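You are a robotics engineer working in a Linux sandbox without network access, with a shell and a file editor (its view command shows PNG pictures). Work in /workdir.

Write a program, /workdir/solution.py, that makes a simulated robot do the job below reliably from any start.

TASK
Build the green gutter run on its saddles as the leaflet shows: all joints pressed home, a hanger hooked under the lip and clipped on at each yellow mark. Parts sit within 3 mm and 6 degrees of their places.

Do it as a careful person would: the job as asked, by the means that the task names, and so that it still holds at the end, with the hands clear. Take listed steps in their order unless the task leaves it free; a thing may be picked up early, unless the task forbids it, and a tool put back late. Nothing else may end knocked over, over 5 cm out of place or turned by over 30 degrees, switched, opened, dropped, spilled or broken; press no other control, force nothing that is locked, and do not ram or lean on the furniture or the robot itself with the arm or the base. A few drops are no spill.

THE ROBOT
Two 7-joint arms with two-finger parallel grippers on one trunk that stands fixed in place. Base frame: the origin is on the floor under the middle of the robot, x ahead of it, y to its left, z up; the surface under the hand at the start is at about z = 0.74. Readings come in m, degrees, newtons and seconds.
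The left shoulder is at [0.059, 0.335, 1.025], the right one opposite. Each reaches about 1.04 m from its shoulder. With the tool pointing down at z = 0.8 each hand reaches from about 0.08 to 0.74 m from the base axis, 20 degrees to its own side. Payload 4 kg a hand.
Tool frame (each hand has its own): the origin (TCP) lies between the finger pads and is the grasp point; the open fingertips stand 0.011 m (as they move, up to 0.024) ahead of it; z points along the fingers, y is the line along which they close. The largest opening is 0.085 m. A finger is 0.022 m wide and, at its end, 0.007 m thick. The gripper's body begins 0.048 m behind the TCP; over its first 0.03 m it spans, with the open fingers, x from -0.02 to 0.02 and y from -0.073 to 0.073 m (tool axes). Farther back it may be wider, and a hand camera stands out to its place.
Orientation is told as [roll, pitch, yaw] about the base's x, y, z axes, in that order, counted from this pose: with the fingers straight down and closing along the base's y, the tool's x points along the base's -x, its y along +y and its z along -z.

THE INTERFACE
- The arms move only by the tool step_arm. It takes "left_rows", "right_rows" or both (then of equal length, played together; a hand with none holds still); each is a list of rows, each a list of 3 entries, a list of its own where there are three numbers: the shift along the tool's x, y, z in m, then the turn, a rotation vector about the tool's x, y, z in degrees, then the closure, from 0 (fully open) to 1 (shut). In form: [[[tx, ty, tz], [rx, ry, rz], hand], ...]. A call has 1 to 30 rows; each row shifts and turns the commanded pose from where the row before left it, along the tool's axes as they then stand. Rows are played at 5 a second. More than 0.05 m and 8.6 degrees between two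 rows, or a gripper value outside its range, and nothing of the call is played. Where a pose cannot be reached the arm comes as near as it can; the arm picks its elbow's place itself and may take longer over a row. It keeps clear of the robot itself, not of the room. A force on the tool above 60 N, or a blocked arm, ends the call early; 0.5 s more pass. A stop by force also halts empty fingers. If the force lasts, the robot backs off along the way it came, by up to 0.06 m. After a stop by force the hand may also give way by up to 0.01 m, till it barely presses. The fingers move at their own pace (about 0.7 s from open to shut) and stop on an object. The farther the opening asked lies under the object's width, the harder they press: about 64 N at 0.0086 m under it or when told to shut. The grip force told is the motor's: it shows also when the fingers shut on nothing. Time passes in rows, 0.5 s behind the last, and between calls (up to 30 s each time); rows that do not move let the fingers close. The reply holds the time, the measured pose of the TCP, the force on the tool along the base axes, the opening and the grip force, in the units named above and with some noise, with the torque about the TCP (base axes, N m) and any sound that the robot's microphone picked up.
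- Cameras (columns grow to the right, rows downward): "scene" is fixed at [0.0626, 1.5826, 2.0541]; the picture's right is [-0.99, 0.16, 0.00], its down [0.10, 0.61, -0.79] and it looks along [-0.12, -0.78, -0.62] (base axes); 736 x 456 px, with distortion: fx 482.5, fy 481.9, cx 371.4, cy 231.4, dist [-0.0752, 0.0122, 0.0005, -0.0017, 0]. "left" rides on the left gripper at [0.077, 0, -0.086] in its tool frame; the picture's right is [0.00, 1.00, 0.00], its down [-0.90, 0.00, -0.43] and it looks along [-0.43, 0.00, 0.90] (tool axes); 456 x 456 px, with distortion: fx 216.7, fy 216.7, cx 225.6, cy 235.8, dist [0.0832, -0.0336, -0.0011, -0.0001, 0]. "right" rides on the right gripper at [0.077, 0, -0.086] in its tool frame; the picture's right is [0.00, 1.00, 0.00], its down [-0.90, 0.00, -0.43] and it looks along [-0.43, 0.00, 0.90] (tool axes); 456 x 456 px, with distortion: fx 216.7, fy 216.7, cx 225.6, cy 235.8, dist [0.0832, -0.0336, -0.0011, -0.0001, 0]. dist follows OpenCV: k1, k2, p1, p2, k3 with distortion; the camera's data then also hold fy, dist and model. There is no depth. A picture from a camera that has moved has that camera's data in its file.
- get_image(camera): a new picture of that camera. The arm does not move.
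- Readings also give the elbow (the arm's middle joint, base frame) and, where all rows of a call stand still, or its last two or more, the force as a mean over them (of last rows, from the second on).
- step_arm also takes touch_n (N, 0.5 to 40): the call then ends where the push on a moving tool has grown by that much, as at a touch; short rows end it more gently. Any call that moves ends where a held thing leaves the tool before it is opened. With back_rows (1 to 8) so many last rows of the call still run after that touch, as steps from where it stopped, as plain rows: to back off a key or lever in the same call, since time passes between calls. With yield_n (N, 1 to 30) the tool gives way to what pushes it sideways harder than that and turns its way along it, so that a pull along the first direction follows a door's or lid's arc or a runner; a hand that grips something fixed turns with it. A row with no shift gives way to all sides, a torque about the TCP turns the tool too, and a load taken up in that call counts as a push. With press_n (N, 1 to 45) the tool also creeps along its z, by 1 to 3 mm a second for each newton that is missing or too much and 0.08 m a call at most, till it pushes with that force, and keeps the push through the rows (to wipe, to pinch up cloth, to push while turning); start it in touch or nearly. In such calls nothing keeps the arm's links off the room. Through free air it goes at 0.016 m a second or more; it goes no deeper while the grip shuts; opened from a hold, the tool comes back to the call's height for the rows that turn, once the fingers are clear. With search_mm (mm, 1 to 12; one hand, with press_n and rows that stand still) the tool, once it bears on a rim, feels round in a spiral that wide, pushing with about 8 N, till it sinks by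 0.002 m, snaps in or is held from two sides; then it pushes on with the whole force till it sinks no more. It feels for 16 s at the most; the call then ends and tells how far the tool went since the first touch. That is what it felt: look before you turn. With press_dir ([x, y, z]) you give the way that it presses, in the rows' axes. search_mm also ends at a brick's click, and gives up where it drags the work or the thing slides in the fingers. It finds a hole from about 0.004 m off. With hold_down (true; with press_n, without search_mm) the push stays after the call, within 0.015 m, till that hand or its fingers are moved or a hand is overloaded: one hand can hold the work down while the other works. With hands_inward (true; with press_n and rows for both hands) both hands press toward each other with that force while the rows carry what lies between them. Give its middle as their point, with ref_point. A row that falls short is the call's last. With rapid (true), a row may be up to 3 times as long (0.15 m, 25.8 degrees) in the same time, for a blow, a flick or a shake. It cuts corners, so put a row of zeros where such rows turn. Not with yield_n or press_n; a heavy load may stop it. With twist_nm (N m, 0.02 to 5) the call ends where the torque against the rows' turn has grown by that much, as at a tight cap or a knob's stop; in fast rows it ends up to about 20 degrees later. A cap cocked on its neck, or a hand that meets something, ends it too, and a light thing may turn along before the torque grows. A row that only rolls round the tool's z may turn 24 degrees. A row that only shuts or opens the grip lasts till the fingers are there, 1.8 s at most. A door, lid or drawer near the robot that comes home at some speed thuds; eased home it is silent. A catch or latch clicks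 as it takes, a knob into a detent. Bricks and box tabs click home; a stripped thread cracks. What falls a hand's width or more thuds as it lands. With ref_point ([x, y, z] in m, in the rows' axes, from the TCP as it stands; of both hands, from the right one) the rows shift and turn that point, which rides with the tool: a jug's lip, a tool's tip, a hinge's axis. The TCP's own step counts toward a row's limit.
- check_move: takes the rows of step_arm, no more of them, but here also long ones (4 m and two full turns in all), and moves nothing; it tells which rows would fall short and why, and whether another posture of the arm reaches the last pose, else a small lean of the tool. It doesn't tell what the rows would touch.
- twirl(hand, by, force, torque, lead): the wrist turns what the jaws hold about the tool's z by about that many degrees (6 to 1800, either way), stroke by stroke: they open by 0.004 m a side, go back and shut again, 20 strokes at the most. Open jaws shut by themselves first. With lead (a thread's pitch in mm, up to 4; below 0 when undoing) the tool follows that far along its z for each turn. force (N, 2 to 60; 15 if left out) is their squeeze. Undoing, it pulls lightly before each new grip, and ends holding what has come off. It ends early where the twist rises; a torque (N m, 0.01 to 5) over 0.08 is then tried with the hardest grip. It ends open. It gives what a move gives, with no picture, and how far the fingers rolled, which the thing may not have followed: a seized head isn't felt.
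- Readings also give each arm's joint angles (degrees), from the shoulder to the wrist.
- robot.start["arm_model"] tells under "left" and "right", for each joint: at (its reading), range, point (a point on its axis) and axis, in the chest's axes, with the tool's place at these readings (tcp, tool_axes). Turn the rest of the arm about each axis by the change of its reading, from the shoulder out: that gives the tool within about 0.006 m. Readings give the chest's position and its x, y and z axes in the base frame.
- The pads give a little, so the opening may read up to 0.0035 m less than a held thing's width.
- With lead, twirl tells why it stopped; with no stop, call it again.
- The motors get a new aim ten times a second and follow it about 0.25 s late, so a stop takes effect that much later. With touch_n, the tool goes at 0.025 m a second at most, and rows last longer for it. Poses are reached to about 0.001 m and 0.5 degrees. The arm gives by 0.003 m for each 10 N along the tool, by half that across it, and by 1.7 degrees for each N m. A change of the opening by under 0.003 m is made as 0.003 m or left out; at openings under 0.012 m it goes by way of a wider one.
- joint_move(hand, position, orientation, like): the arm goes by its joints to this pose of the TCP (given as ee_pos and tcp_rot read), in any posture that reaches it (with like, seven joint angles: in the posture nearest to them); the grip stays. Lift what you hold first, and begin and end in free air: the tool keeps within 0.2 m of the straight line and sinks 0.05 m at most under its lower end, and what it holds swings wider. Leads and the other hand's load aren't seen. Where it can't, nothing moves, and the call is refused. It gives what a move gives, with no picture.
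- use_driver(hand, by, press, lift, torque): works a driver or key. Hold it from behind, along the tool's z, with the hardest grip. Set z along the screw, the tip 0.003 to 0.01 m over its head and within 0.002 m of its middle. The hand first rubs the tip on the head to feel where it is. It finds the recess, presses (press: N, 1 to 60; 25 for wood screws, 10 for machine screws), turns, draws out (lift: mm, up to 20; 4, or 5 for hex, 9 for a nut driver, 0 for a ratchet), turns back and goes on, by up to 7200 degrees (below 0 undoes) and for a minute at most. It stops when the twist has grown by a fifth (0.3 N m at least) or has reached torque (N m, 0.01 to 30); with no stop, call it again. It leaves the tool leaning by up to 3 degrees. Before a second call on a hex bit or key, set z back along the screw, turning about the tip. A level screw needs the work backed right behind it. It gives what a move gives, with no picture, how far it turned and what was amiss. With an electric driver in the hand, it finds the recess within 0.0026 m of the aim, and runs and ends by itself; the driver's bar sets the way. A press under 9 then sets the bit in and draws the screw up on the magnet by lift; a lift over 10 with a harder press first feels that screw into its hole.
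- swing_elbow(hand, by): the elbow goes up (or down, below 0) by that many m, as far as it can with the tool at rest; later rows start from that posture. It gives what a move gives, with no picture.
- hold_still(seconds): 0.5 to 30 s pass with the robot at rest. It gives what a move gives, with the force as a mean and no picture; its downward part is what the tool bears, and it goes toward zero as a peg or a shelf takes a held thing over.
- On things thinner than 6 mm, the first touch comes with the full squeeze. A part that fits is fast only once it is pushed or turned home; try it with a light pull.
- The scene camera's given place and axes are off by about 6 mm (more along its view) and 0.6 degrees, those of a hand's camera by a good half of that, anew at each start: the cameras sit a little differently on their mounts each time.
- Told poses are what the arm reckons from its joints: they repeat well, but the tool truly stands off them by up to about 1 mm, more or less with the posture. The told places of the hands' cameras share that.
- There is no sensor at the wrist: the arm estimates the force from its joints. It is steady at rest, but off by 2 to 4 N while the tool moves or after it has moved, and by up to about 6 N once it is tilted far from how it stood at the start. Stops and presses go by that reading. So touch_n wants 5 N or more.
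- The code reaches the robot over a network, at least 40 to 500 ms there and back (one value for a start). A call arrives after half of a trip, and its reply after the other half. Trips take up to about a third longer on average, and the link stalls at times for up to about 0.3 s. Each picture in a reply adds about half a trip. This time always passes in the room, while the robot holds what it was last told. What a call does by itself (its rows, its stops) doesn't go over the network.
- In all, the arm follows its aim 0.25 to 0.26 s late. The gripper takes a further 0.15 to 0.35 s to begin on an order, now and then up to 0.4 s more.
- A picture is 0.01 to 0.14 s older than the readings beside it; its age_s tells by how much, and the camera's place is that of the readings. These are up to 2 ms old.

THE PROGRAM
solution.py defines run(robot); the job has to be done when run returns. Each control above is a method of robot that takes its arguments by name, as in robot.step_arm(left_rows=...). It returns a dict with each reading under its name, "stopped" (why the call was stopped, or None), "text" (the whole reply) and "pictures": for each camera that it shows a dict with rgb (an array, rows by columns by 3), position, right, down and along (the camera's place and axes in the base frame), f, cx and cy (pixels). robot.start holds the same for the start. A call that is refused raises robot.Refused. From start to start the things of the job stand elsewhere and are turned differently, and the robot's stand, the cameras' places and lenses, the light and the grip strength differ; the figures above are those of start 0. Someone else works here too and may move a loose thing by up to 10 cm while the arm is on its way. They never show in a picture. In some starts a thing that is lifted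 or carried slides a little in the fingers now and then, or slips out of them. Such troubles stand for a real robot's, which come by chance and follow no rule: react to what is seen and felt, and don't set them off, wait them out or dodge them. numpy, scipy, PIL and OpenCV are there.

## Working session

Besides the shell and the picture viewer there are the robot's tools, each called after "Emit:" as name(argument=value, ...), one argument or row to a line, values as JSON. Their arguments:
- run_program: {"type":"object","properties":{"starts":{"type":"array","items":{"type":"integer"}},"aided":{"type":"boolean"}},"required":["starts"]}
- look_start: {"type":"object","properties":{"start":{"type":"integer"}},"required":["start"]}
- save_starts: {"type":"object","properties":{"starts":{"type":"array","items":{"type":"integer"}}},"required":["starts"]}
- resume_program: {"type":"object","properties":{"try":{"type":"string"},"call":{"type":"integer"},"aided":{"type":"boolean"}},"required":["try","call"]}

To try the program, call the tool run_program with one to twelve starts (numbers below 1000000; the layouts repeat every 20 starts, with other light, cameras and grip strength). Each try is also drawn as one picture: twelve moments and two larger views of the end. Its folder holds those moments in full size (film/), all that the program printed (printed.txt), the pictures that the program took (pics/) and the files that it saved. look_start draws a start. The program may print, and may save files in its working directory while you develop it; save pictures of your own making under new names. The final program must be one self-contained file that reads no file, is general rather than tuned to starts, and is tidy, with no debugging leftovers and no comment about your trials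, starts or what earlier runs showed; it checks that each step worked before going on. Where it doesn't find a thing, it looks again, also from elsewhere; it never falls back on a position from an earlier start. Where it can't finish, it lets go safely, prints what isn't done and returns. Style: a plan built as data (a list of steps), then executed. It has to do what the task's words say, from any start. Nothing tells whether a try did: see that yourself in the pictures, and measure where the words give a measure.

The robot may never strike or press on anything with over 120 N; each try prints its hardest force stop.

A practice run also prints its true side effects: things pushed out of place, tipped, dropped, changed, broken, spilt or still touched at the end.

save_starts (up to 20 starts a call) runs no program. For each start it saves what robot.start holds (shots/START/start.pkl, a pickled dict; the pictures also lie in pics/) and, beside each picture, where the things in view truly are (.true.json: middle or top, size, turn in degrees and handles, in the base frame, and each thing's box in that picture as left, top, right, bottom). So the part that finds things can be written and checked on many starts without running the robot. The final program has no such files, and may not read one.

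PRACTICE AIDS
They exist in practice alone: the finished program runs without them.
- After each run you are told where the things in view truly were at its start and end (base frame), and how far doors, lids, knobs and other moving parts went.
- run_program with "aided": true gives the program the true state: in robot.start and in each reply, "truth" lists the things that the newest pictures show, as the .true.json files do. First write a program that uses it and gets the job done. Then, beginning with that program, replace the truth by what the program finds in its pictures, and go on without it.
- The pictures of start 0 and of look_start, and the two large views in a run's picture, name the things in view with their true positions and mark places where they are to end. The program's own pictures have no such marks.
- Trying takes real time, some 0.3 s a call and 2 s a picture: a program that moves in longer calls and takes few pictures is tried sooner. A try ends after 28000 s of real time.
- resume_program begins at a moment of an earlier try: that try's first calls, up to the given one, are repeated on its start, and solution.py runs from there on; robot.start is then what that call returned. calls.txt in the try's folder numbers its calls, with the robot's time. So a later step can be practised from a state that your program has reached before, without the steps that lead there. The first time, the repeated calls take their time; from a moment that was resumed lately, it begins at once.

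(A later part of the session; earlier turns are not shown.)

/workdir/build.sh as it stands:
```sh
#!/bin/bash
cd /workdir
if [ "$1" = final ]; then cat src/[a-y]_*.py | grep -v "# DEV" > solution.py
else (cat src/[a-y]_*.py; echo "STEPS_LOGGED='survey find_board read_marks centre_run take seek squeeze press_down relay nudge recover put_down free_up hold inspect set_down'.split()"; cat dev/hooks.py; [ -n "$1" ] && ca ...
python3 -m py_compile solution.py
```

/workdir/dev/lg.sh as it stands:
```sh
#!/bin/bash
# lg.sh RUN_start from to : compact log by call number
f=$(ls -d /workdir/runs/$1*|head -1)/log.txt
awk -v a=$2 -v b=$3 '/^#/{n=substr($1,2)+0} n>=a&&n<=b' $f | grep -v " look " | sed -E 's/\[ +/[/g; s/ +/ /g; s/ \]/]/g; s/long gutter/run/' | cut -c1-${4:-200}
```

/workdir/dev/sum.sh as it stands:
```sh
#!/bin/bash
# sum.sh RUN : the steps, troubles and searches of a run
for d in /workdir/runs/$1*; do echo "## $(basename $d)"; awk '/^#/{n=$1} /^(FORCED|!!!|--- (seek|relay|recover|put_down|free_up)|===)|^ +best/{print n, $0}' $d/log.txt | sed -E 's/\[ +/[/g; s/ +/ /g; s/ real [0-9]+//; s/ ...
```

Emit:
resume_program(
  try="104_start612",
  call=277,
  aided=true,
)

```text
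start 612: the program ran to its end; ended at 760 s after 148 calls; force stops 0; side effects: none; picture: runs/106_start612/film.png
truly, at the start (base frame, m): long green gutter middle [0.67, 0.05, 0.833], turned -90.0 degrees; hidden hanger middle [0.507, 0.04, 0.773], turned -90.0 degrees; hidden hanger middle [0.507, -0.035, 0.773], turned -90.0 degrees; hidden hanger middle [0.507, -0.11, 0.773], turned -90.0 degrees; wire leaf strainer middle [0.711, 0.392, 0.789], turned -5.0 degrees; green slip joiner middle [0.507, -0.206, 0.799], turned 0.0 degrees; short green gutter middle [0.507, -0.38, 0.797], turned 0.0 degrees; green left-hand end cap middle [0.672, 0.318, 0.8], turned -180.0 degrees; green right-hand end cap middle [0.672, -0.415, 0.8], turned 0.0 degrees; drop outlet middle [0.497, 0.11, 0.768], turned 126.0 degrees
truly, at the end (base frame, m): long green gutter middle [0.673, 0.047, 0.833], turned -90.0 degrees; hidden hanger middle [0.676, 0.161, 0.871], turned -90.0 degrees; hidden hanger middle [0.675, -0.028, 0.871], turned -90.0 degrees; hidden hanger middle [0.674, -0.219, 0.87], turned -90.0 degrees; wire leaf strainer middle [0.695, 0.066, 0.81], turned 58.0 degrees; green slip joiner middle [0.672, -0.114, 0.831], turned 0.0 degrees; short green gutter middle [0.671, -0.21, 0.833], turned 0.0 degrees; green left-hand end cap middle [0.673, 0.203, 0.831], turned 180.0 degrees; green right-hand end cap middle [0.671, -0.301, 0.831], turned 0.0 degrees; drop outlet middle [0.694, 0.067, 0.777], turned 135.0 degrees; clip middle [0.738, -0.219, 0.871], turned to -1.5 degrees (shut -6.0, open 25.0); gutter leaflet middle [0.939, 0.117, 0.873], turned -95.0 degrees; orange crew t-shirt middle [0.933, -0.352, 0.784], its own corners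 (two of the hem, then the upper outer ends) [[1.027, -0.344, 0.743], [0.923, -0.371, 0.742], [1.014, -0.223, 0.752], [1.002, -0.412, 0.741]], the middle of its top edge [0.823, -0.32, 0.744], 12% lying open; gutter kit board middle [0.6, -0.05, 0.768], turned -90.0 degrees; folded crew t-shirt middle [0.799, -0.664, 0.769], turned -89.0 degrees; folded crew t-shirt middle [0.816, -0.659, 0.749], turned -91.0 degrees
truly, parts that move: clip turns from -6 (shut) to 25 (open) degrees: -1.4 at the start, -3.9 to -1.4 on the way, -1.5 at the end; clip turns from -6 (shut) to 25 (open) degrees: -3.7 at the start, -3.8 to -3.7 on the way, -3.8 at the end; clip turns from -6 (shut) to 25 (open) degrees: -3.9 at the start, -3.9 to -3.9 on the way, -3.9 at the end; clip turns from -6 (shut) to 25 (open) degrees: -1.4 at the start, -1.4 to -1.4 on the way, -1.4 at the end; clip turns from -6 (shut) to 25 (open) degrees: -1.4 at the start, -1.4 to -1.4 on the way, -1.4 at the end; clip turns from -6 (shut) to 25 (open) degrees: -3.8 at the start, -3.9 to -3.8 on the way, -3.9 at the end; clip turns from -6 (shut) to 25 (open) degrees: -3.9 at the start, -3.9 to -3.9 on the way, -3.9 at the end
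set the strainer into the outlet: the strainer has slipped out of the hand
set the strainer into the outlet: the strainer has slipped out of the hand
the gutter run is built
```

```bash
cd /workdir && dev/sum.sh 106 && dev/lg.sh 106_start612 277 345 150 | grep -vE "^ fit .* (board|run) " | head -80; grep -h BENT runs/106*/log.txt
```

```text
## 106_start612
 === set the strainer into the outlet (state 277)
#291 !!! take Trouble the strainer has slipped out of the hand
#291 !!! put_strainer Trouble the strainer has slipped out of the hand
#291 --- recover []
#302 === set the strainer into the outlet (state 302)
#302 --- seek ['strainer']
#310 best 0.77  strainer [42. 340. 0.6] [0. 0.1 -53.4] err[1. -1. -0.4] y-6.0 t0
#310 best 0.79  strainer [41.9 340.1 1.5] [0.1 0.3 -54.6] moved[-0.1 0. 0.9] err[0.9 -0.9 0.5] y-6.0 t0
#320 !!! take Trouble the strainer has slipped out of the hand
#320 !!! put_strainer Trouble the strainer has slipped out of the hand
#320 --- recover []
#329 === set the strainer into the outlet (state 329)
#329 --- seek ['strainer']
#337 best 0.76  strainer [41.9 339.3 0.6] [-0. 0. -107.7] err[0.9 -1.7 -0.4] y-6.0 t0
#337 best 0.78  strainer [41.8 339.3 1.6] [-0.1 -0.1 -45.4] moved[-0. -0. 1.] err[0.8 -1.7 0.6] y-6.0 t0
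#364 === press on the left cap (state 364)
#394 === press on the right cap (state 394)
#278 [478] L[-31.7 59.9 199.7][0.2 -0.1 180.] F[-2 -1 -1] w85.2 d0.2 
#279 [482] L[38. 347.6 54.2][-8.3 -5.5 124.1] F[0 -2 0] w85.2 d1.2 
 fit 0.73 n96 strainer [40.9 341.9 0.6] [-0. 0. -56.2] moved[-2. 0.6 0.] err[-0.1 -0.1 -0.4] y-5.0 t0
#281 [483] L[37.9 347.5 54.1][-8.3 -5.5 124.1] F[0 -2 0] w72.5 d0.2 
#282 [484] L[36.7 348. 52.3][-8.3 -5.5 124.1] F[-1 -2 0] w72.5 d0.2 
#283 [486] L[41. 341.9 10.6][-8.4 -5.5 123.6] F[0 0 1] w72.5 d0.2 
#284 [489] L[41. 342. 11.3][-8.4 -5.5 123.6] F[0 0 1] w55.2 d0.5 stopped in row 1 (left hand): the held thing left the tool; the commanded pose is now
#285 [490] L[40.7 342.2 10.8][-8.4 -5.4 123.6] F[-1 0 1] w55.2 d0.4 stopped in row 1 (left hand): the held thing left the tool; the commanded pose is 
#286 [492] L[40.7 342.4 11.2][-8.4 -5.4 123.6] F[-1 0 1] w61.9 d0.6 stopped in row 1 (left hand): the held thing left the tool; the commanded pose is 
#287 [494] L[41.3 342. 11.4][-8.4 -5.2 123.6] F[-2 -1 0] w54.7 d0.7 stopped in row 1 (left hand): the held thing left the tool; the commanded pose is 
#288 [495] L[41.1 342.1 11.1][-8.4 -5.2 124.1] F[-1 -1 -2] w55.9 d0.4 
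#290 [497] L[41.2 341.2 14.5][-8.5 -5.8 124.1] F[-1 0 0] w54.7 d14.5 stopped in row 3 (left hand): the held thing left the tool; the commanded pose is
#291 [498] L[41. 341.2 14.4][-8.5 -5.8 124.1] F[-2 0 -2] w72.5 d0.2 
!!! take Trouble the strainer has slipped out of the hand
!!! put_strainer Trouble the strainer has slipped out of the hand
--- recover [] real 561
#292 [499] L[41. 341.3 14.6][-8.5 -5.8 124.1] F[-2 0 -2] w72.5 d0.2 
#293 [501] L[34.4 351.4 83.9][-8.6 -5.8 124.1] F[-2 0 -1] w72.5 d0.7 
#294 [502] L[34. 351.5 137.9][-8.5 -5.8 124.1] F[-1 -1 0] w72.5 d0.4 R[-32.4 -340.7 200.8][0. -0.2 180.1] F[1 0 0] w0.0 d0.5 
#295 [503] L[34. 351.7 137.9][-8.5 -5.8 124.1] F[-1 -1 0] w85.2 d0.2 
#296 [505] R[-32.4 -340.7 200.8][0. -0.2 180.2] F[1 0 0] w85.2 d0.0 
--- centre_run [6] real 567
--- inspect [] real 567
#297 [508] L[-113.4 149.5 166.9][-0.2 -25.1 180.1] F[-2 -1 0] w85.2 d0.2 R[-114.5 -200.2 167.][0.1 -24.9 180.2] F[1 0 0] w85.2 d0.6 
#300 [511] L[-31.4 59.4 198.7][0.1 -0. 179.9] F[-2 -1 -2] w85.2 d1.3 R[-31.8 -341. 199.9][-0. -0.2 179.7] F[0 0 0] w85.2 d0.7 
=== set the strainer into the outlet (state 302)
--- put_strainer ['strainer'] real 575
--- seek ['strainer'] real 575
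#303 [517] L[40.2 346.3 177.4][-9.9 0.3 270.2] F[-2 -1 -1] w85.2 d1.6 
#305 [521] L[-75.9 340.7 139.6][0. -25.1 180.] F[-3 0 2] w85.2 d1.4 
#307 [524] L[8.7 341.5 174.3][-0.1 -0.1 180.] F[-1 -2 0] w85.2 d0.8 
#309 [528] L[41.7 336.2 175.5][9.8 0.1 90.] F[-2 -1 0] w85.2 d0.8 
 best 0.77 n384 [0.77] strainer [42. 340. 0.6] [0. 0.1 -53.4] err[1. -1. -0.4] y-6.0 t0
 best 0.79 n384 [0.79] strainer [41.9 340.1 1.5] [0.1 0.3 -54.6] moved[-0.1 0. 0.9] err[0.9 -0.9 0.5] y-6.0 t0
--- take [] real 611
#311 [551] L[36.9 345.9 56.][-7.6 -4.8 123.] F[0 -1 0] w85.2 d1.1 
 fit 0.73 n96 strainer [41.3 340. 1.6] [0. 0.8 -57.2] moved[-0.5 0.2 -0.] err[0.3 -1. 0.6] y-6.0 t0
#313 [552] L[37. 346.2 56.3][-7.5 -4.9 123.] F[0 -1 1] w72.5 d0.4 
#314 [553] L[38.3 345.7 54.2][-7.7 -5.4 122.9] F[-1 -2 0] w72.5 d1.1 
#315 [554] L[38. 345.4 53.][-7.7 -4.7 122.4] F[-2 -1 -1] w72.5 d0.5 
#316 [557] L[41.6 340.1 11.6][-7.6 -4.8 122.5] F[-1 -1 0] w72.5 d0.4 
#317 [558] L[41.6 340.2 12.][-7.6 -4.8 122.5] F[-2 0 0] w55.2 d0.4 
#319 [560] L[41.6 339.6 15.2][-7.7 -5.2 122.5] F[-2 -1 0] w55.2 d18.6 stopped in row 3 (left hand): the held thing left the tool; the commanded pose i
#320 [561] L[41.6 339.4 15.2][-7.7 -5.2 122.5] F[-2 -1 -1] w72.0 d0.2 
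!!! take Trouble the strainer has slipped out of the hand
!!! put_strainer Trouble the strainer has slipped out of the hand
--- recover [] real 638
#321 [563] L[35.8 348.9 84.1][-7.7 -5.2 122.5] F[0 -2 -2] w72.0 d0.5 
#322 [564] L[35.2 348.2 137.6][-7.7 -5.2 122.4] F[-2 -1 -1] w72.0 d1.0 R[-32. -340.8 200.2][-0.1 -0.3 179.7] F[0 0 0] w85.2 d0.4 
#323 [565] L[35.2 348.3 137.7][-7.7 -5.3 122.5] F[-2 -1 -1] w85.2 d0.1 
--- centre_run [6] real 641
--- inspect [] real 641
#324 [569] L[-113.5 150.3 168.3][-0.1 -25. 180.3] F[-2 0 0] w85.2 d1.7 R[-114.3 -200.8 166.6][0.1 -24.8 180.] F[1 0 1] w85.2 d0.5 
#327 [572] L[-31.7 58.9 199.3][0.1 0.1 179.7] F[-2 0 0] w85.2 d0.8 R[-31.8 -341.2 200.8][-0.1 -0.2 179.8] F[0 0 0] w85.2 d1.1 
=== set the strainer into the outlet (state 329)
--- put_strainer ['strainer'] real 648
--- seek ['strainer'] real 648
#330 [577] L[40.3 344.4 176.4][-10.2 -0.2 270.1] F[0 -1 0] w85.2 d1.4 
#332 [582] L[-76.5 339.8 140.8][0. -24.9 180.1] F[-2 -1 0] w85.2 d0.3 
#334 [584] L[9.4 339.2 173.5][0.4 0. 180.1] F[0 -1 0] w85.2 d0.6 
#336 [588] L[41.9 334.1 176.][9.6 -0.1 89.9] F[-1 0 -1] w85.2 d0.5 
 best 0.76 n384 [0.76] strainer [41.9 339.3 0.6] [-0. 0. -107.7] err[0.9 -1.7 -0.4] y-6.0 t0
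 best 0.78 n384 [0.78] strainer [41.8 339.3 1.6] [-0.1 -0.1 -45.4] moved[-0. -0. 1.] err[0.8 -1.7 0.6] y-6.0 t0
--- take [] real 679
#338 [609] L[37.5 347.6 56.5][-9. -4.5 115.6] F[-2 -2 0] w85.2 d1.0 
 fit 0.69 n96 strainer [41.1 339.8 2.] [0.4 -0.4 -64.6] moved[-0.7 0.3 -0.] err[0.1 -1.2 1.] y-6.0 t0
#340 [610] L[37.4 347.6 57.][-9. -4.6 115.6] F[-2 -1 -1] w72.0 d0.5 
#341 [611] L[37.2 346.9 53.8][-9.2 -4.9 115.1] F[-2 -1 0] w72.0 d0.5 
#342 [614] L[40.8 339.1 12.2][-9.1 -5. 115.6] F[0 -2 2] w72.0 d0.8 
#343 [615] L[41.1 339. 12.8][-9.1 -5. 115.6] F[-1 -2 1] w54.7 d1.0 
#345 [618] L[41.6 316.3 15.4][-9.1 -5. 115.6] F[-1 0 -1] w54.7 d0.8 
```

```bash
cd /workdir && ls runs/106_start612 | grep -v "^v[0-9]" | tr '\n' ' '; sed -n 283,291p runs/106_start612/calls.txt | cut -c1-260; grep -h "left the tool" runs/{08[6-9],09,10}*/log.txt | grep -v "w4[45]\.\|w0\." | sed -E 's/\[ +/[/g; s/ +/ /g' | awk '{for(i=1;i<=NF;i++) if($i ~ /^w[0-9]/) printf "%s ", $i}'; echo; dev/lg.sh 106_start612 345 364 150 | grep -vE "^ fit .* (board|run) "
```

```text
calls.txt film film.png joints.txt log.txt pics printed.txt s277.pkl s302.pkl s329.pkl s364.pkl s394.pkl solution.py 283 486.5 s step_arm
284 488.8 s step_arm
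285 490.4 s step_arm
286 492.1 s step_arm
287 493.5 s step_arm
288 494.8 s step_arm
289 494.9 s get_image
290 496.9 s step_arm
291 498.3 s step_arm
w42.0 w42.5 w41.3 w42.5 w52.7 w21.1 w50.4 w55.7 w42.2 w42.2 w41.6 w56.0 w64.1 w62.6 w58.8 w42.3 w55.2 w55.2 w61.9 w54.7 w54.7 w55.2 
#345 [618] L[41.6 316.3 15.4][-9.1 -5. 115.6] F[-1 0 -1] w54.7 d0.8 
#346 [621] L[-158.6 315.7 22.8][-9.1 -5.1 115.7] F[0 -1 -1] w54.7 d1.0 
#347 [625] L[-101.7 18.1 20.5][-0.1 -10.2 179.8] F[-2 -1 1] w54.7 d1.2 
#348 [628] L[26. 20.2 145.9][0. -9.8 180.2] F[-2 -1 -2] w54.7 d2.2 
 follow 0.63 [-0.7 -0. -0.] strainer [25.2 20.2 135.8] [-0. 0.2 0.2] err[0.2 -0.8 0.8] y58.0 t1
#350 [632] L[24.2 17.9 101.5][-0.1 -9.8 180.2] F[0 -2 1] w54.7 d1.1 
#351 [633] L[24.8 18.8 101.9][-0.1 -9.8 180.2] F[-1 -3 1] w54.7 d0.8 
 follow 0.57 [-0.1 0.4 -0.1] strainer [24.3 18.8 91.9] [-0.1 0.2 0.2] err[0.3 -1.2 0.9] y58.0 t1
#353 [636] L[24.5 18.9 100.9][-0.3 -10.4 179.7] F[-1 -2 0] w54.7 d0.4 
 follow 0.59 [0.5 0. -0.] strainer [24.2 18.9 90.4] [-0.2 -0.3 -0.3] err[0.2 -1.1 0.4] y57.0 t0
#355 [640] L[25.5 18.7 58.8][0.4 -10. 180.1] F[1 1 1] w54.7 d1.3 
#356 [641] L[24.3 18.6 60.1][-0.1 -9.9 180.2] F[1 1 -1] w54.7 d0.5 
 follow 0.65 [-0.1 -0.2 0.1] strainer [23.8 18.6 49.7] [-0.1 0.1 0.2] err[0.8 -0.4 0.7] y58.0 t1
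#358 [644] L[24.3 18.7 60.][-0.2 -9.9 179.7] F[1 0 0] w54.7 d0.7 
#359 [646] L[25.4 18.3 59.1][-0.1 -9.9 180.2] F[1 2 0] w54.7 d0.8 
#360 [648] L[24.9 18.7 33.1][0. -10. 180.2] F[-3 1 4] w54.7 d1.6 
#361 [648] L[24.8 18.7 33.1][0.1 -10. 180.2] F[-2 0 4] w54.7 d0.1 
#362 [650] L[25.2 18.6 32.1][0.1 -10. 180.2] F[-2 0 0] w67.9 d1.0 
#363 [651] L[13. 19.1 102.][0.1 -10. 180.2] F[-2 -2 -1] w67.9 d1.2 
 fit 0.74 n96 strainer [23.9 18.3 20.6] [0.3 -0.6 0.2] moved[-0.4 -0.4 -2.1] err[-0.1 -0.7 -1.4] y58.0 t0
=== press on the left cap (state 364)
--- put_cap ['left cap'] real 756
--- take [] real 756
```

```bash
cd /workdir && ./build.sh && rm -rf dev/src_106 && cp -r src dev/src_106
```

```text
(no output)
```

Emit:
run_program(
  starts=[632,643,644,649,650,657],
  aided=true,
)

```text
start 632: the program ran to its end; ended at 761 s after 391 calls; force stops 0; side effects: none; picture: runs/107_start632/film.png
truly, at the start (base frame, m): long green gutter middle [0.67, 0.05, 0.833], turned -90.0 degrees; hidden hanger middle [0.507, 0.04, 0.773], turned -90.0 degrees; hidden hanger middle [0.507, -0.035, 0.773], turned -90.0 degrees; hidden hanger middle [0.507, -0.11, 0.773], turned -90.0 degrees; wire leaf strainer middle [0.711, 0.392, 0.789], turned -5.0 degrees; green slip joiner middle [0.507, -0.206, 0.799], turned 0.0 degrees; short green gutter middle [0.507, -0.38, 0.797], turned 0.0 degrees; green left-hand end cap middle [0.672, 0.318, 0.8], turned -180.0 degrees; green right-hand end cap middle [0.672, -0.415, 0.8], turned 0.0 degrees; drop outlet middle [0.497, 0.11, 0.768], turned 126.0 degrees; gutter kit board middle [0.6, -0.05, 0.768], turned -90.0 degrees
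truly, at the end (base frame, m): long green gutter middle [0.671, 0.05, 0.833], turned -90.0 degrees; hidden hanger middle [0.674, 0.165, 0.871], turned -90.0 degrees; hidden hanger middle [0.674, -0.024, 0.871], turned -90.0 degrees; hidden hanger middle [0.674, -0.215, 0.87], turned -90.0 degrees; wire leaf strainer middle [0.692, 0.07, 0.81], turned 48.0 degrees; green slip joiner middle [0.671, -0.111, 0.831], turned 0.0 degrees; short green gutter middle [0.671, -0.207, 0.833], turned 0.0 degrees; green left-hand end cap middle [0.671, 0.206, 0.831], turned 180.0 degrees; green right-hand end cap middle [0.671, -0.298, 0.831], turned 0.0 degrees; drop outlet middle [0.693, 0.07, 0.777], turned 122.0 degrees; clip middle [0.737, 0.165, 0.872], turned to -3.9 degrees (shut -6.0, open 25.0); clip middle [0.738, -0.215, 0.871], turned to -1.5 degrees (shut -6.0, open 25.0); clip middle [0.737, -0.024, 0.872], turned to -3.9 degrees (shut -6.0, open 25.0); gutter kit board middle [0.6, -0.05, 0.768], turned -90.0 degrees; gutter leaflet middle [0.939, 0.117, 0.873], turned -95.0 degrees; orange crew t-shirt middle [0.933, -0.352, 0.784], its own corners (two of the hem, then the upper outer ends) [[1.027, -0.344, 0.743], [0.923, -0.371, 0.742], [1.014, -0.223, 0.752], [1.002, -0.412, 0.741]], the middle of its top edge [0.823, -0.32, 0.744], 12% lying open
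truly, parts that move: clip turns from -6 (shut) to 25 (open) degrees: -6 at the start, -6 to -6 on the way, -6 at the end; clip turns from -6 (shut) to 25 (open) degrees: -6 at the start, -6 to -6 on the way, -6 at the end; clip turns from -6 (shut) to 25 (open) degrees: -6 at the start, -6 to -6 on the way, -6 at the end; clip turns from -6 (shut) to 25 (open) degrees: -6 at the start, -6 to 2.6 on the way, -1.5 at the end; clip turns from -6 (shut) to 25 (open) degrees: -6 at the start, -6 to -6 on the way, -6 at the end; clip turns from -6 (shut) to 25 (open) degrees: -6 at the start, -6 to -6 on the way, -6 at the end; clip turns from -6 (shut) to 25 (open) degrees: -6 at the start, -6 to -6 on the way, -6 at the end; clip turns from -6 (shut) to 25 (open) degrees: -3.1 at the start, -3.1 to -3.1 on the way, -3.1 at the end
the gutter run is built

start 643: the program ran to its end; ended at 669 s after 375 calls; force stops 0; side effects: none; picture: runs/107_start643/film.png
truly, at the start (base frame, m): long green gutter middle [0.62, 0.05, 0.833], turned -90.0 degrees; hidden hanger middle [0.457, 0.04, 0.773], turned -90.0 degrees; hidden hanger middle [0.457, -0.035, 0.773], turned -90.0 degrees; hidden hanger middle [0.457, -0.11, 0.773], turned -90.0 degrees; wire leaf strainer middle [0.598, 0.399, 0.789], turned 30.0 degrees; green slip joiner middle [0.457, -0.206, 0.799], turned 0.0 degrees; short green gutter middle [0.457, -0.38, 0.797], turned 0.0 degrees; green left-hand end cap middle [0.622, 0.318, 0.8], turned -180.0 degrees; green right-hand end cap middle [0.622, -0.415, 0.8], turned 0.0 degrees; drop outlet middle [0.506, 0.128, 0.768], turned 105.0 degrees; gutter kit board middle [0.55, -0.05, 0.768], turned -90.0 degrees
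truly, at the end (base frame, m): long green gutter middle [0.62, 0.05, 0.833], turned -90.0 degrees; hidden hanger middle [0.623, 0.164, 0.871], turned -90.0 degrees; hidden hanger middle [0.623, -0.024, 0.871], turned -90.0 degrees; hidden hanger middle [0.623, -0.216, 0.87], turned -90.0 degrees; wire leaf strainer middle [0.641, 0.07, 0.81], turned 76.0 degrees; green slip joiner middle [0.62, -0.111, 0.831], turned 0.0 degrees; short green gutter middle [0.62, -0.207, 0.833], turned 0.0 degrees; green left-hand end cap middle [0.62, 0.206, 0.831], turned -180.0 degrees; green right-hand end cap middle [0.62, -0.297, 0.831], turned 0.0 degrees; drop outlet middle [0.642, 0.07, 0.777], turned 101.0 degrees; clip middle [0.687, 0.164, 0.872], turned to -3.9 degrees (shut -6.0, open 25.0); clip middle [0.687, -0.216, 0.871], turned to -1.5 degrees (shut -6.0, open 25.0); clip middle [0.687, -0.024, 0.872], turned to -3.9 degrees (shut -6.0, open 25.0); gutter kit board middle [0.55, -0.05, 0.768], turned -90.0 degrees; gutter leaflet middle [0.894, 0.165, 0.873], turned -97.0 degrees; orange crew t-shirt middle [0.883, -0.352, 0.784], its own corners (two of the hem, then the upper outer ends) [[0.977, -0.344, 0.743], [0.873, -0.371, 0.742], [0.964, -0.223, 0.752], [0.952, -0.412, 0.741]], the middle of its top edge [0.773, -0.32, 0.744], 12% lying open
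truly, parts that move: clip turns from -6 (shut) to 25 (open) degrees: -6 at the start, -6 to -6 on the way, -6 at the end; clip turns from -6 (shut) to 25 (open) degrees: -6 at the start, -6 to -6 on the way, -6 at the end; clip turns from -6 (shut) to 25 (open) degrees: -6 at the start, -6 to -6 on the way, -6 at the end; clip turns from -6 (shut) to 25 (open) degrees: -6 at the start, -6 to -1.4 on the way, -1.5 at the end; clip turns from -6 (shut) to 25 (open) degrees: -6 at the start, -6 to -6 on the way, -6 at the end; clip turns from -6 (shut) to 25 (open) degrees: -3.1 at the start, -3.2 to -3.1 on the way, -3.2 at the end; clip turns from -6 (shut) to 25 (open) degrees: -6 at the start, -6 to -6 on the way, -6 at the end; clip turns from -6 (shut) to 25 (open) degrees: -6 at the start, -6 to -6 on the way, -6 at the end
the gutter run is built

start 644: the program ran to its end; ended at 761 s after 399 calls; force stops 0; side effects: none; picture: runs/107_start644/film.png
truly, at the start (base frame, m): long green gutter middle [0.621, 0.1, 0.833], turned -90.0 degrees; hidden hanger middle [0.457, 0.09, 0.773], turned -90.0 degrees; hidden hanger middle [0.457, 0.015, 0.773], turned -90.0 degrees; hidden hanger middle [0.457, -0.06, 0.773], turned -90.0 degrees; wire leaf strainer middle [0.628, 0.438, 0.789], turned 115.0 degrees; green slip joiner middle [0.457, -0.156, 0.799], turned 0.0 degrees; short green gutter middle [0.457, -0.33, 0.797], turned 0.0 degrees; green left-hand end cap middle [0.622, 0.367, 0.8], turned -180.0 degrees; green right-hand end cap middle [0.622, -0.365, 0.8], turned 0.0 degrees; drop outlet middle [0.481, 0.173, 0.768], turned 11.0 degrees; gutter kit board middle [0.55, 0.0, 0.768], turned -90.0 degrees
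truly, at the end (base frame, m): long green gutter middle [0.62, 0.099, 0.833], turned -90.0 degrees; hidden hanger middle [0.623, 0.214, 0.871], turned -90.0 degrees; hidden hanger middle [0.623, 0.024, 0.871], turned -90.0 degrees; hidden hanger middle [0.623, -0.165, 0.87], turned -90.0 degrees; wire leaf strainer middle [0.641, 0.12, 0.81], turned -179.0 degrees; green slip joiner middle [0.62, -0.062, 0.831], turned 0.0 degrees; short green gutter middle [0.62, -0.158, 0.833], turned 0.0 degrees; green left-hand end cap middle [0.62, 0.255, 0.831], turned 180.0 degrees; green right-hand end cap middle [0.62, -0.248, 0.831], turned 0.0 degrees; drop outlet middle [0.642, 0.119, 0.777], turned 5.0 degrees; clip middle [0.687, 0.214, 0.872], turned to -3.9 degrees (shut -6.0, open 25.0); clip middle [0.687, -0.165, 0.871], turned to -1.5 degrees (shut -6.0, open 25.0); clip middle [0.687, 0.024, 0.872], turned to -3.9 degrees (shut -6.0, open 25.0); gutter kit board middle [0.55, 0.0, 0.768], turned -90.0 degrees; orange crew t-shirt middle [0.883, -0.303, 0.784], its own corners (two of the hem, then the upper outer ends) [[0.977, -0.295, 0.743], [0.873, -0.322, 0.742], [0.964, -0.174, 0.752], [0.952, -0.362, 0.741]], the middle of its top edge [0.773, -0.271, 0.744], 12% lying open; gutter leaflet middle [0.949, 0.145, 0.873], turned -107.0 degrees
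truly, parts that move: clip turns from -6 (shut) to 25 (open) degrees: -6 at the start, -6 to -6 on the way, -6 at the end; clip turns from -6 (shut) to 25 (open) degrees: -6 at the start, -6 to -6 on the way, -6 at the end; clip turns from -6 (shut) to 25 (open) degrees: -6 at the start, -6 to -6 on the way, -6 at the end; clip turns from -6 (shut) to 25 (open) degrees: -6 at the start, -6 to -6 on the way, -6 at the end; clip turns from -6 (shut) to 25 (open) degrees: -6 at the start, -6 to -6 on the way, -6 at the end; clip turns from -6 (shut) to 25 (open) degrees: -6 at the start, -6 to 1.8 on the way, -1.5 at the end; clip turns from -6 (shut) to 25 (open) degrees: -1.2 at the start, -1.3 to -1.2 on the way, -1.3 at the end; clip turns from -6 (shut) to 25 (open) degrees: -6 at the start, -6 to -6 on the way, -6 at the end
the gutter run is built

start 649: the program ran to its end; ended at 836 s after 465 calls; force stops 0; side effects: none; picture: runs/107_start649/film.png
truly, at the start (base frame, m): long green gutter middle [0.62, 0.2, 0.833], turned -90.0 degrees; hidden hanger middle [0.457, 0.19, 0.773], turned -90.0 degrees; hidden hanger middle [0.457, 0.115, 0.773], turned -90.0 degrees; hidden hanger middle [0.457, 0.04, 0.773], turned -90.0 degrees; wire leaf strainer middle [0.623, 0.521, 0.789], turned -8.0 degrees; green slip joiner middle [0.457, -0.056, 0.799], turned 0.0 degrees; short green gutter middle [0.457, -0.23, 0.797], turned 0.0 degrees; green left-hand end cap middle [0.622, 0.468, 0.8], turned -180.0 degrees; green right-hand end cap middle [0.622, -0.265, 0.8], turned 0.0 degrees; drop outlet middle [0.511, 0.254, 0.768], turned 170.0 degrees; gutter kit board middle [0.55, 0.1, 0.768], turned -90.0 degrees
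truly, at the end (base frame, m): long green gutter middle [0.62, 0.2, 0.833], turned -90.0 degrees; hidden hanger middle [0.623, 0.315, 0.871], turned -90.0 degrees; hidden hanger middle [0.623, 0.127, 0.871], turned -90.0 degrees; hidden hanger middle [0.623, -0.065, 0.87], turned -90.0 degrees; wire leaf strainer middle [0.641, 0.219, 0.81], turned 75.0 degrees; green slip joiner middle [0.62, 0.039, 0.831], turned 0.0 degrees; short green gutter middle [0.62, -0.057, 0.833], turned 0.0 degrees; green left-hand end cap middle [0.62, 0.356, 0.831], turned -180.0 degrees; green right-hand end cap middle [0.62, -0.147, 0.831], turned 0.0 degrees; drop outlet middle [0.642, 0.22, 0.777], turned 172.0 degrees; clip middle [0.687, 0.315, 0.872], turned to -3.9 degrees (shut -6.0, open 25.0); clip middle [0.687, -0.065, 0.871], turned to -1.5 degrees (shut -6.0, open 25.0); clip middle [0.687, 0.127, 0.872], turned to -3.9 degrees (shut -6.0, open 25.0); gutter kit board middle [0.55, 0.1, 0.768], turned -90.0 degrees; gutter leaflet middle [0.89, 0.304, 0.873], turned -81.0 degrees; orange crew t-shirt middle [0.883, -0.202, 0.784], its own corners (two of the hem, then the upper outer ends) [[0.977, -0.194, 0.743], [0.873, -0.221, 0.742], [0.964, -0.073, 0.752], [0.952, -0.262, 0.741]], the middle of its top edge [0.773, -0.17, 0.744], 12% lying open
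truly, parts that move: clip turns from -6 (shut) to 25 (open) degrees: -6 at the start, -6 to -1.2 on the way, -1.5 at the end; clip turns from -6 (shut) to 25 (open) degrees: -6 at the start, -6 to -6 on the way, -6 at the end; clip turns from -6 (shut) to 25 (open) degrees: -6 at the start, -6 to -6 on the way, -6 at the end; clip turns from -6 (shut) to 25 (open) degrees: -6 at the start, -6 to -6 on the way, -6 at the end; clip turns from -6 (shut) to 25 (open) degrees: -1.2 at the start, -1.4 to -1.2 on the way, -1.4 at the end; clip turns from -6 (shut) to 25 (open) degrees: -6 at the start, -6 to -6 on the way, -6 at the end; clip turns from -6 (shut) to 25 (open) degrees: -6 at the start, -6 to -6 on the way, -6 at the end; clip turns from -6 (shut) to 25 (open) degrees: -6 at the start, -6 to -6 on the way, -6 at the end
hook and clip on hanger 2: the hanger has slipped out of the hand
hook and clip on hanger 2: the hanger is not seen in the hand as it was gripped
set the strainer into the outlet: the strainer has slipped out of the hand
the gutter run is built

start 650: the program ran to its end; ended at 635 s after 370 calls; force stops 0; side effects: none; picture: runs/107_start650/film.png
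truly, at the start (base frame, m): long green gutter middle [0.52, 0.1, 0.833], turned -90.0 degrees; hidden hanger middle [0.357, 0.09, 0.773], turned -90.0 degrees; hidden hanger middle [0.357, 0.015, 0.773], turned -90.0 degrees; hidden hanger middle [0.337, -0.061, 0.773], turned -112.0 degrees; wire leaf strainer middle [0.502, 0.423, 0.789], turned -177.0 degrees; green slip joiner middle [0.357, -0.156, 0.799], turned 0.0 degrees; short green gutter middle [0.357, -0.33, 0.797], turned 0.0 degrees; green left-hand end cap middle [0.522, 0.368, 0.8], turned -180.0 degrees; green right-hand end cap middle [0.522, -0.365, 0.8], turned 0.0 degrees; drop outlet middle [0.34, 0.226, 0.768], turned 134.0 degrees; clip middle [0.42, 0.09, 0.774], turned to -6.0 degrees (shut -6.0, open 25.0); clip middle [0.42, 0.015, 0.774], turned to -6.0 degrees (shut -6.0, open 25.0); clip middle [0.396, -0.085, 0.774], turned to -6.0 degrees (shut -6.0, open 25.0); gutter kit board middle [0.45, 0.0, 0.768], turned -90.0 degrees; orange crew t-shirt middle [0.783, -0.302, 0.784], its own corners (two of the hem, then the upper outer ends) [[0.877, -0.294, 0.743], [0.773, -0.321, 0.742], [0.864, -0.173, 0.752], [0.852, -0.362, 0.741]], the middle of its top edge [0.673, -0.27, 0.744], 12% lying open
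truly, at the end (base frame, m): long green gutter middle [0.52, 0.1, 0.833], turned -90.0 degrees; hidden hanger middle [0.523, 0.214, 0.871], turned -90.0 degrees; hidden hanger middle [0.523, 0.022, 0.871], turned -90.0 degrees; hidden hanger middle [0.523, -0.166, 0.87], turned -90.0 degrees; wire leaf strainer middle [0.542, 0.12, 0.81], turned -96.0 degrees; green slip joiner middle [0.52, -0.061, 0.831], turned 0.0 degrees; short green gutter middle [0.52, -0.158, 0.833], turned 0.0 degrees; green left-hand end cap middle [0.52, 0.255, 0.831], turned -180.0 degrees; green right-hand end cap middle [0.52, -0.248, 0.831], turned 0.0 degrees; drop outlet middle [0.542, 0.12, 0.777], turned 126.0 degrees; clip middle [0.587, 0.214, 0.872], turned to -3.9 degrees (shut -6.0, open 25.0); clip middle [0.587, -0.166, 0.87], turned to -1.5 degrees (shut -6.0, open 25.0); clip middle [0.587, 0.022, 0.872], turned to -3.9 degrees (shut -6.0, open 25.0); gutter kit board middle [0.45, 0.0, 0.768], turned -90.0 degrees; orange crew t-shirt middle [0.783, -0.302, 0.784], its own corners (two of the hem, then the upper outer ends) [[0.877, -0.294, 0.743], [0.773, -0.321, 0.742], [0.864, -0.173, 0.752], [0.852, -0.362, 0.741]], the middle of its top edge [0.673, -0.27, 0.744], 12% lying open; gutter leaflet middle [0.858, 0.218, 0.873], turned -109.0 degrees
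truly, parts that move: clip turns from -6 (shut) to 25 (open) degrees: -6 at the start, -6 to -6 on the way, -6 at the end; clip turns from -6 (shut) to 25 (open) degrees: -6 at the start, -6 to -6 on the way, -6 at the end; clip turns from -6 (shut) to 25 (open) degrees: -6 at the start, -6 to -6 on the way, -6 at the end; clip turns from -6 (shut) to 25 (open) degrees: -6 at the start, -6 to 2.4 on the way, -1.5 at the end; clip turns from -6 (shut) to 25 (open) degrees: -6 at the start, -6 to -6 on the way, -6 at the end; clip turns from -6 (shut) to 25 (open) degrees: -6 at the start, -6 to -6 on the way, -6 at the end; clip turns from -6 (shut) to 25 (open) degrees: -6 at the start, -6 to -6 on the way, -6 at the end; clip turns from -6 (shut) to 25 (open) degrees: -6 at the start, -6 to -6 on the way, -6 at the end
the gutter run is built

start 657: the program ran to its end; ended at 689 s after 388 calls; force stops 0; side effects: none; picture: runs/107_start657/film.png
truly, at the start (base frame, m): long green gutter middle [0.57, 0.1, 0.833], turned -90.0 degrees; hidden hanger middle [0.407, 0.09, 0.773], turned -90.0 degrees; hidden hanger middle [0.407, 0.015, 0.773], turned -90.0 degrees; hidden hanger middle [0.388, -0.048, 0.773], turned -90.0 degrees; wire leaf strainer middle [0.567, 0.426, 0.789], turned 63.0 degrees; green slip joiner middle [0.407, -0.156, 0.799], turned 0.0 degrees; short green gutter middle [0.407, -0.33, 0.797], turned 0.0 degrees; green left-hand end cap middle [0.572, 0.368, 0.8], turned -180.0 degrees; green right-hand end cap middle [0.572, -0.365, 0.8], turned 0.0 degrees; drop outlet middle [0.45, 0.171, 0.768], turned -163.0 degrees; gutter kit board middle [0.5, 0.0, 0.768], turned -90.0 degrees
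truly, at the end (base frame, m): long green gutter middle [0.571, 0.1, 0.833], turned -90.0 degrees; hidden hanger middle [0.573, 0.214, 0.871], turned -90.0 degrees; hidden hanger middle [0.574, 0.024, 0.871], turned -90.0 degrees; hidden hanger middle [0.574, -0.164, 0.87], turned -90.0 degrees; wire leaf strainer middle [0.593, 0.12, 0.81], turned 135.0 degrees; green slip joiner middle [0.571, -0.061, 0.831], turned 0.0 degrees; short green gutter middle [0.571, -0.157, 0.833], turned 0.0 degrees; green left-hand end cap middle [0.57, 0.256, 0.831], turned -180.0 degrees; green right-hand end cap middle [0.572, -0.247, 0.831], turned 0.0 degrees; drop outlet middle [0.592, 0.12, 0.777], turned -160.0 degrees; clip middle [0.636, 0.215, 0.872], turned to -3.9 degrees (shut -6.0, open 25.0); clip middle [0.638, -0.164, 0.871], turned to -1.5 degrees (shut -6.0, open 25.0); clip middle [0.637, 0.025, 0.872], turned to -3.9 degrees (shut -6.0, open 25.0); gutter kit board middle [0.5, 0.0, 0.768], turned -90.0 degrees; gutter leaflet middle [0.826, 0.196, 0.873], turned -83.0 degrees; orange crew t-shirt middle [0.833, -0.302, 0.784], its own corners (two of the hem, then the upper outer ends) [[0.927, -0.294, 0.743], [0.823, -0.321, 0.742], [0.914, -0.173, 0.752], [0.902, -0.362, 0.741]], the middle of its top edge [0.723, -0.27, 0.744], 12% lying open
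truly, parts that move: clip turns from -6 (shut) to 25 (open) degrees: -6 at the start, -6 to -1.2 on the way, -1.5 at the end; clip turns from -6 (shut) to 25 (open) degrees: -6 at the start, -6 to -6 on the way, -6 at the end; clip turns from -6 (shut) to 25 (open) degrees: -6 at the start, -6 to -6 on the way, -6 at the end; clip turns from -6 (shut) to 25 (open) degrees: -6 at the start, -6 to -6 on the way, -6 at the end; clip turns from -6 (shut) to 25 (open) degrees: -6 at the start, -6 to -6 on the way, -6 at the end; clip turns from -6 (shut) to 25 (open) degrees: -6 at the start, -6 to -6 on the way, -6 at the end; clip turns from -6 (shut) to 25 (open) degrees: -6 at the start, -6 to -6 on the way, -6 at the end; clip turns from -6 (shut) to 25 (open) degrees: -6 at the start, -6 to -6 on the way, -6 at the end
the gutter run is built
```

```bash
cd /workdir; grep -H BENT runs/107*/log.txt | cut -c1-120 | head -20; grep -h -E "follow.*strainer" runs/107*/log.txt | sed -E 's/\[[^]]*\]//g; s/ +/ /g' | awk '{printf "%s/%s ", $2, $NF}'; echo; dev/sum.sh 107_start649 110 | sed -n 1,60p
```

```text
runs/107_start632/log.txt:BENT right 723.0363351641893 [ 711.9  -23.4 1037.9   -0.3  -15.1  180. ]
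runs/107_start632/log.txt:BENT left 726.8004128573265 [694.2  70.  956.   -0.2  -0.4 179.9]
runs/107_start632/log.txt:BENT right 730.9349239516338 [ 732.8 -263.2  989.5    0.    -0.   269.6]
0.67/t0 0.67/t0 0.66/t0 0.68/t1 0.52/t0 0.65/t1 0.64/t0 0.66/t0 0.68/t0 0.67/t0 0.68/t0 0.69/t0 0.60/t1 0.58/t1 0.56/t1 0.61/t1 0.58/t0 0.55/t0 0.59/t0 0.59/t0 0.63/t0 0.66/t0 0.63/t0 0.65/t0 
## 107_start649
 === find the board and the parts (state 0)
#5 best 0.58  long gutter [621. 200.8 832.7] [-0.3 -0.3 0.2] err[1. 0.8 -0.3] y-90.0 t0
#23 best 0.57  joiner [-163.9 -256.2 10.8] [0.3 -0.2 -0.1] err[-0.9 -0.2 -0.2] y0.0 t90
#23 best 0.79  short gutter [-163.1 -430. 8.4] [-0.1 0.1 0.1] err[-0.1 0. -0.6] y0.0 t90
#23 best 0.75  hanger [-162.7 -84.9 -16.2] [0. -0. -0.1] err[0.3 0.1 -1.2] y-90.0 t1
#23 best 0.70  hanger [-163.1 -160. -16.2] [-0.1 0. 0. ] err[-0.1 0. -1.2] y-90.0 t1
#23 best 0.68  hanger [-162.5 -9.8 -16.2] [-0. -0.1 0.1] err[0.5 0.2 -1.2] y-90.0 t1
#23 best 0.76  outlet [-109.2 54.3 -19.9] [0.1 0.1 71.6] err[-0.2 0.3 0.1] y170.0 t0
#23 best 0.67  strainer [3.1 322. 1.4] [0. 0. -74.9] err[0.1 1. 0.4] y-8.0 t0
#29 === press the joiner onto the long gutter (state 29)
#62 === press the short gutter into the joiner (state 62)
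#100 === find the yellow marks (state 100)
#102 === hook and clip on hanger 1 (state 102)
#137 === hook and clip on hanger 2 (state 137)
#148 !!! put_hanger Trouble the hanger has slipped out of the hand
#148 --- recover []
#158 === hook and clip on hanger 2 (state 158)
#158 --- seek ['hanger']
#167 best 0.67  hanger [-162.8 -85. -16.2] [0. 0. 0.1] err[0.2 0. -1.2] y-90.0 t1
#176 !!! put_hanger Trouble the hanger is not seen in the hand as it was gripped
#176 --- recover []
#178 --- put_down ['left']
#191 === hook and clip on hanger 2 (state 191)
#191 --- seek ['hanger']
#200 best 0.65  hanger [-165.4 -120.2 -16.2] [0.1 0. 0.1] err[0.6 -0.2 -1.2] y-90.0 t1
#236 === hook and clip on hanger 3 (state 236)
#273 === press the outlet into its hole (state 273)
#312 === set the strainer into the outlet (state 312)
#323 !!! take Trouble the strainer has slipped out of the hand
#323 !!! put_strainer Trouble the strainer has slipped out of the hand
#323 --- recover []
#333 === set the strainer into the outlet (state 333)
#333 --- seek ['strainer']
#341 best 0.76  strainer [2.8 318.4 1.4] [-0.1 -0. 118.9] err[-0.2 0.4 0.4] y-10.0 t0
#341 best 0.75  strainer [3.1 318.6 1.4] [1.1 0.8 -93. ] moved[0.3 0.2 -0. ] err[0.1 0.6 0.4] y-10.0 t0
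#367 === press on the left cap (state 367)
#405 === press on the right cap (state 405)
#435 === set the run in its place on the saddles (state 435)
```

```bash
cd /workdir && dev/lg.sh 107_start649 167 184 170 | grep -vE "^ fit .* (board|run) "; grep -B2 -A2 -h BENT runs/107_start632/log.txt | sed -E 's/\[ +/[/g; s/ +/ /g' | cut -c1-150
```

```text
 best 0.67 n176 [0.66, 0.17, 0.67, 0.14, 0.08, 0.06, 0.05, 0.06] hanger [-162.8 -85. -16.2] [0. 0. 0.1] err[0.2 0. -1.2] y-90.0 t1
#168 [334] L[-170.7 -85. 36.9][0.2 -15.2 180.2] F[1 0 0] w85.1 d0.6 
 fit 0.72 n200 hanger [-163.1 -85.1 -16.2] [0. 0. 0.1] moved[-0.4 -0.1 0.] err[-0.1 -0.1 -1.2] y-90.0 t1
#170 [336] L[-170.6 -85. 37.3][0.1 -15.2 180.2] F[1 0 0] w39.6 d0.4 
#171 [337] L[-169.7 -84.8 34.][0.1 -15.2 180.2] F[1 -1 0] w39.6 d0.4 
#172 [339] L[-158.5 -85.5 -6.6][-0. -14.7 180.3] F[0 0 1] w39.6 d0.5 
#173 [341] L[-158.6 -85.7 -6.5][-0.1 -14.7 179.9] F[2 0 2] w21.8 d0.7 
#175 [346] L[18.5 -75. 160.2][0.1 -44.6 179.9] F[0 -2 -1] w21.8 d2.4 
 follow 0.48 [2.1 10.5 -20.] hanger [26.2 -75. 147.8] [0.1 -9.9 -0.1] err[-0.8 3. 7.8] y-90.0 t18
!!! put_hanger Trouble the hanger is not seen in the hand as it was gripped
--- recover [] real 638
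#177 [348] L[17.9 -76.5 160.8][0.1 -44.6 179.9] F[0 0 0] w21.8 d1.7 
#178 [349] L[17.9 -76.5 160.8][0.1 -44.6 179.9] F[0 0 -1] w21.8 d0.0 R[-189.9 -548.2 250.1][-0. -0.2 179.8] F[2 0 3] w85.1 d0.1 
--- put_down ['left'] real 642
--- set_down ['left'] real 642
#179 [354] L[-160.4 -119.1 48.4][-0. -14.7 180.3] F[1 0 -1] w21.8 d0.3 
#180 [356] L[-160.2 -119.8 18.2][-0.2 -14.9 179.8] F[0 0 0] w21.8 d26.7 stopped in row 2 (left hand): the force on the tool changed by as much as was asked; the c 
#181 [357] L[-160.1 -119.7 18.4][-0.2 -14.9 179.8] F[-1 1 0] w21.8 d0.2 
#182 [359] L[-160. -119.6 18.4][-0.3 -14.4 179.8] F[0 0 0] w40.0 d0.3 
#183 [361] L[-182.9 -119.6 105.3][-0.3 -14.5 179.8] F[1 0 0] w40.0 d0.7 
#184 [362] L[-182.8 -119.6 105.1][-0.3 -14.4 179.8] F[1 0 0] w85.1 d0.2 
--- centre_run [6] real 659
--- inspect [] real 659
--- put_hanger [2] real 675
--- take [] real 675
BENT right 723.0363351641893 [711.9 -23.4 1037.9 -0.3 -15.1 180. ]
#192 [407] R[-238.7 -550.3 249.5][0.3 0. 180.3] F[1 1 0] w0.0 d1.5 
#193 [412] L[-168.1 -9.1 36.3][0.2 -15.2 180.1] F[0 1 -1] w85.1 d1.3 
--
#264 [518] L[24.2 20. 128.8][-0.2 -0.4 179.9] F[1 2 0] w45.1 d1.0 
--- inspect [] real 890
BENT left 726.8004128573265 [694.2 70. 956. -0.2 -0.4 179.9]
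#265 [523] L[-114.2 149.7 167.9][0. -24.9 180. ] F[1 0 1] w45.1 d0.8 R[-115.2 -198.8 167.3][-0.2 -24.9 180. ] F[2 -1 1] w0.0 d1.2 
#266 look left
--
--- hold ['right'] real 1276
#372 [726] R[-32.3 -339.2 201.9][-0.4 -0.2 179.9] F[0 0 0] w17.9 d0.4 
BENT right 730.9349239516338 [732.8 -263.2 989.5 0. -0. 269.6]
#373 [730] R[63.1 -312.7 114.7][0.1 -0. 269.9] F[0 1 0] w17.9 d0.6 
#374 [732] R[62.7 -314.1 118.5][0.1 -0. 269.3] F[-1 1 0] w17.9 d1.1 
```

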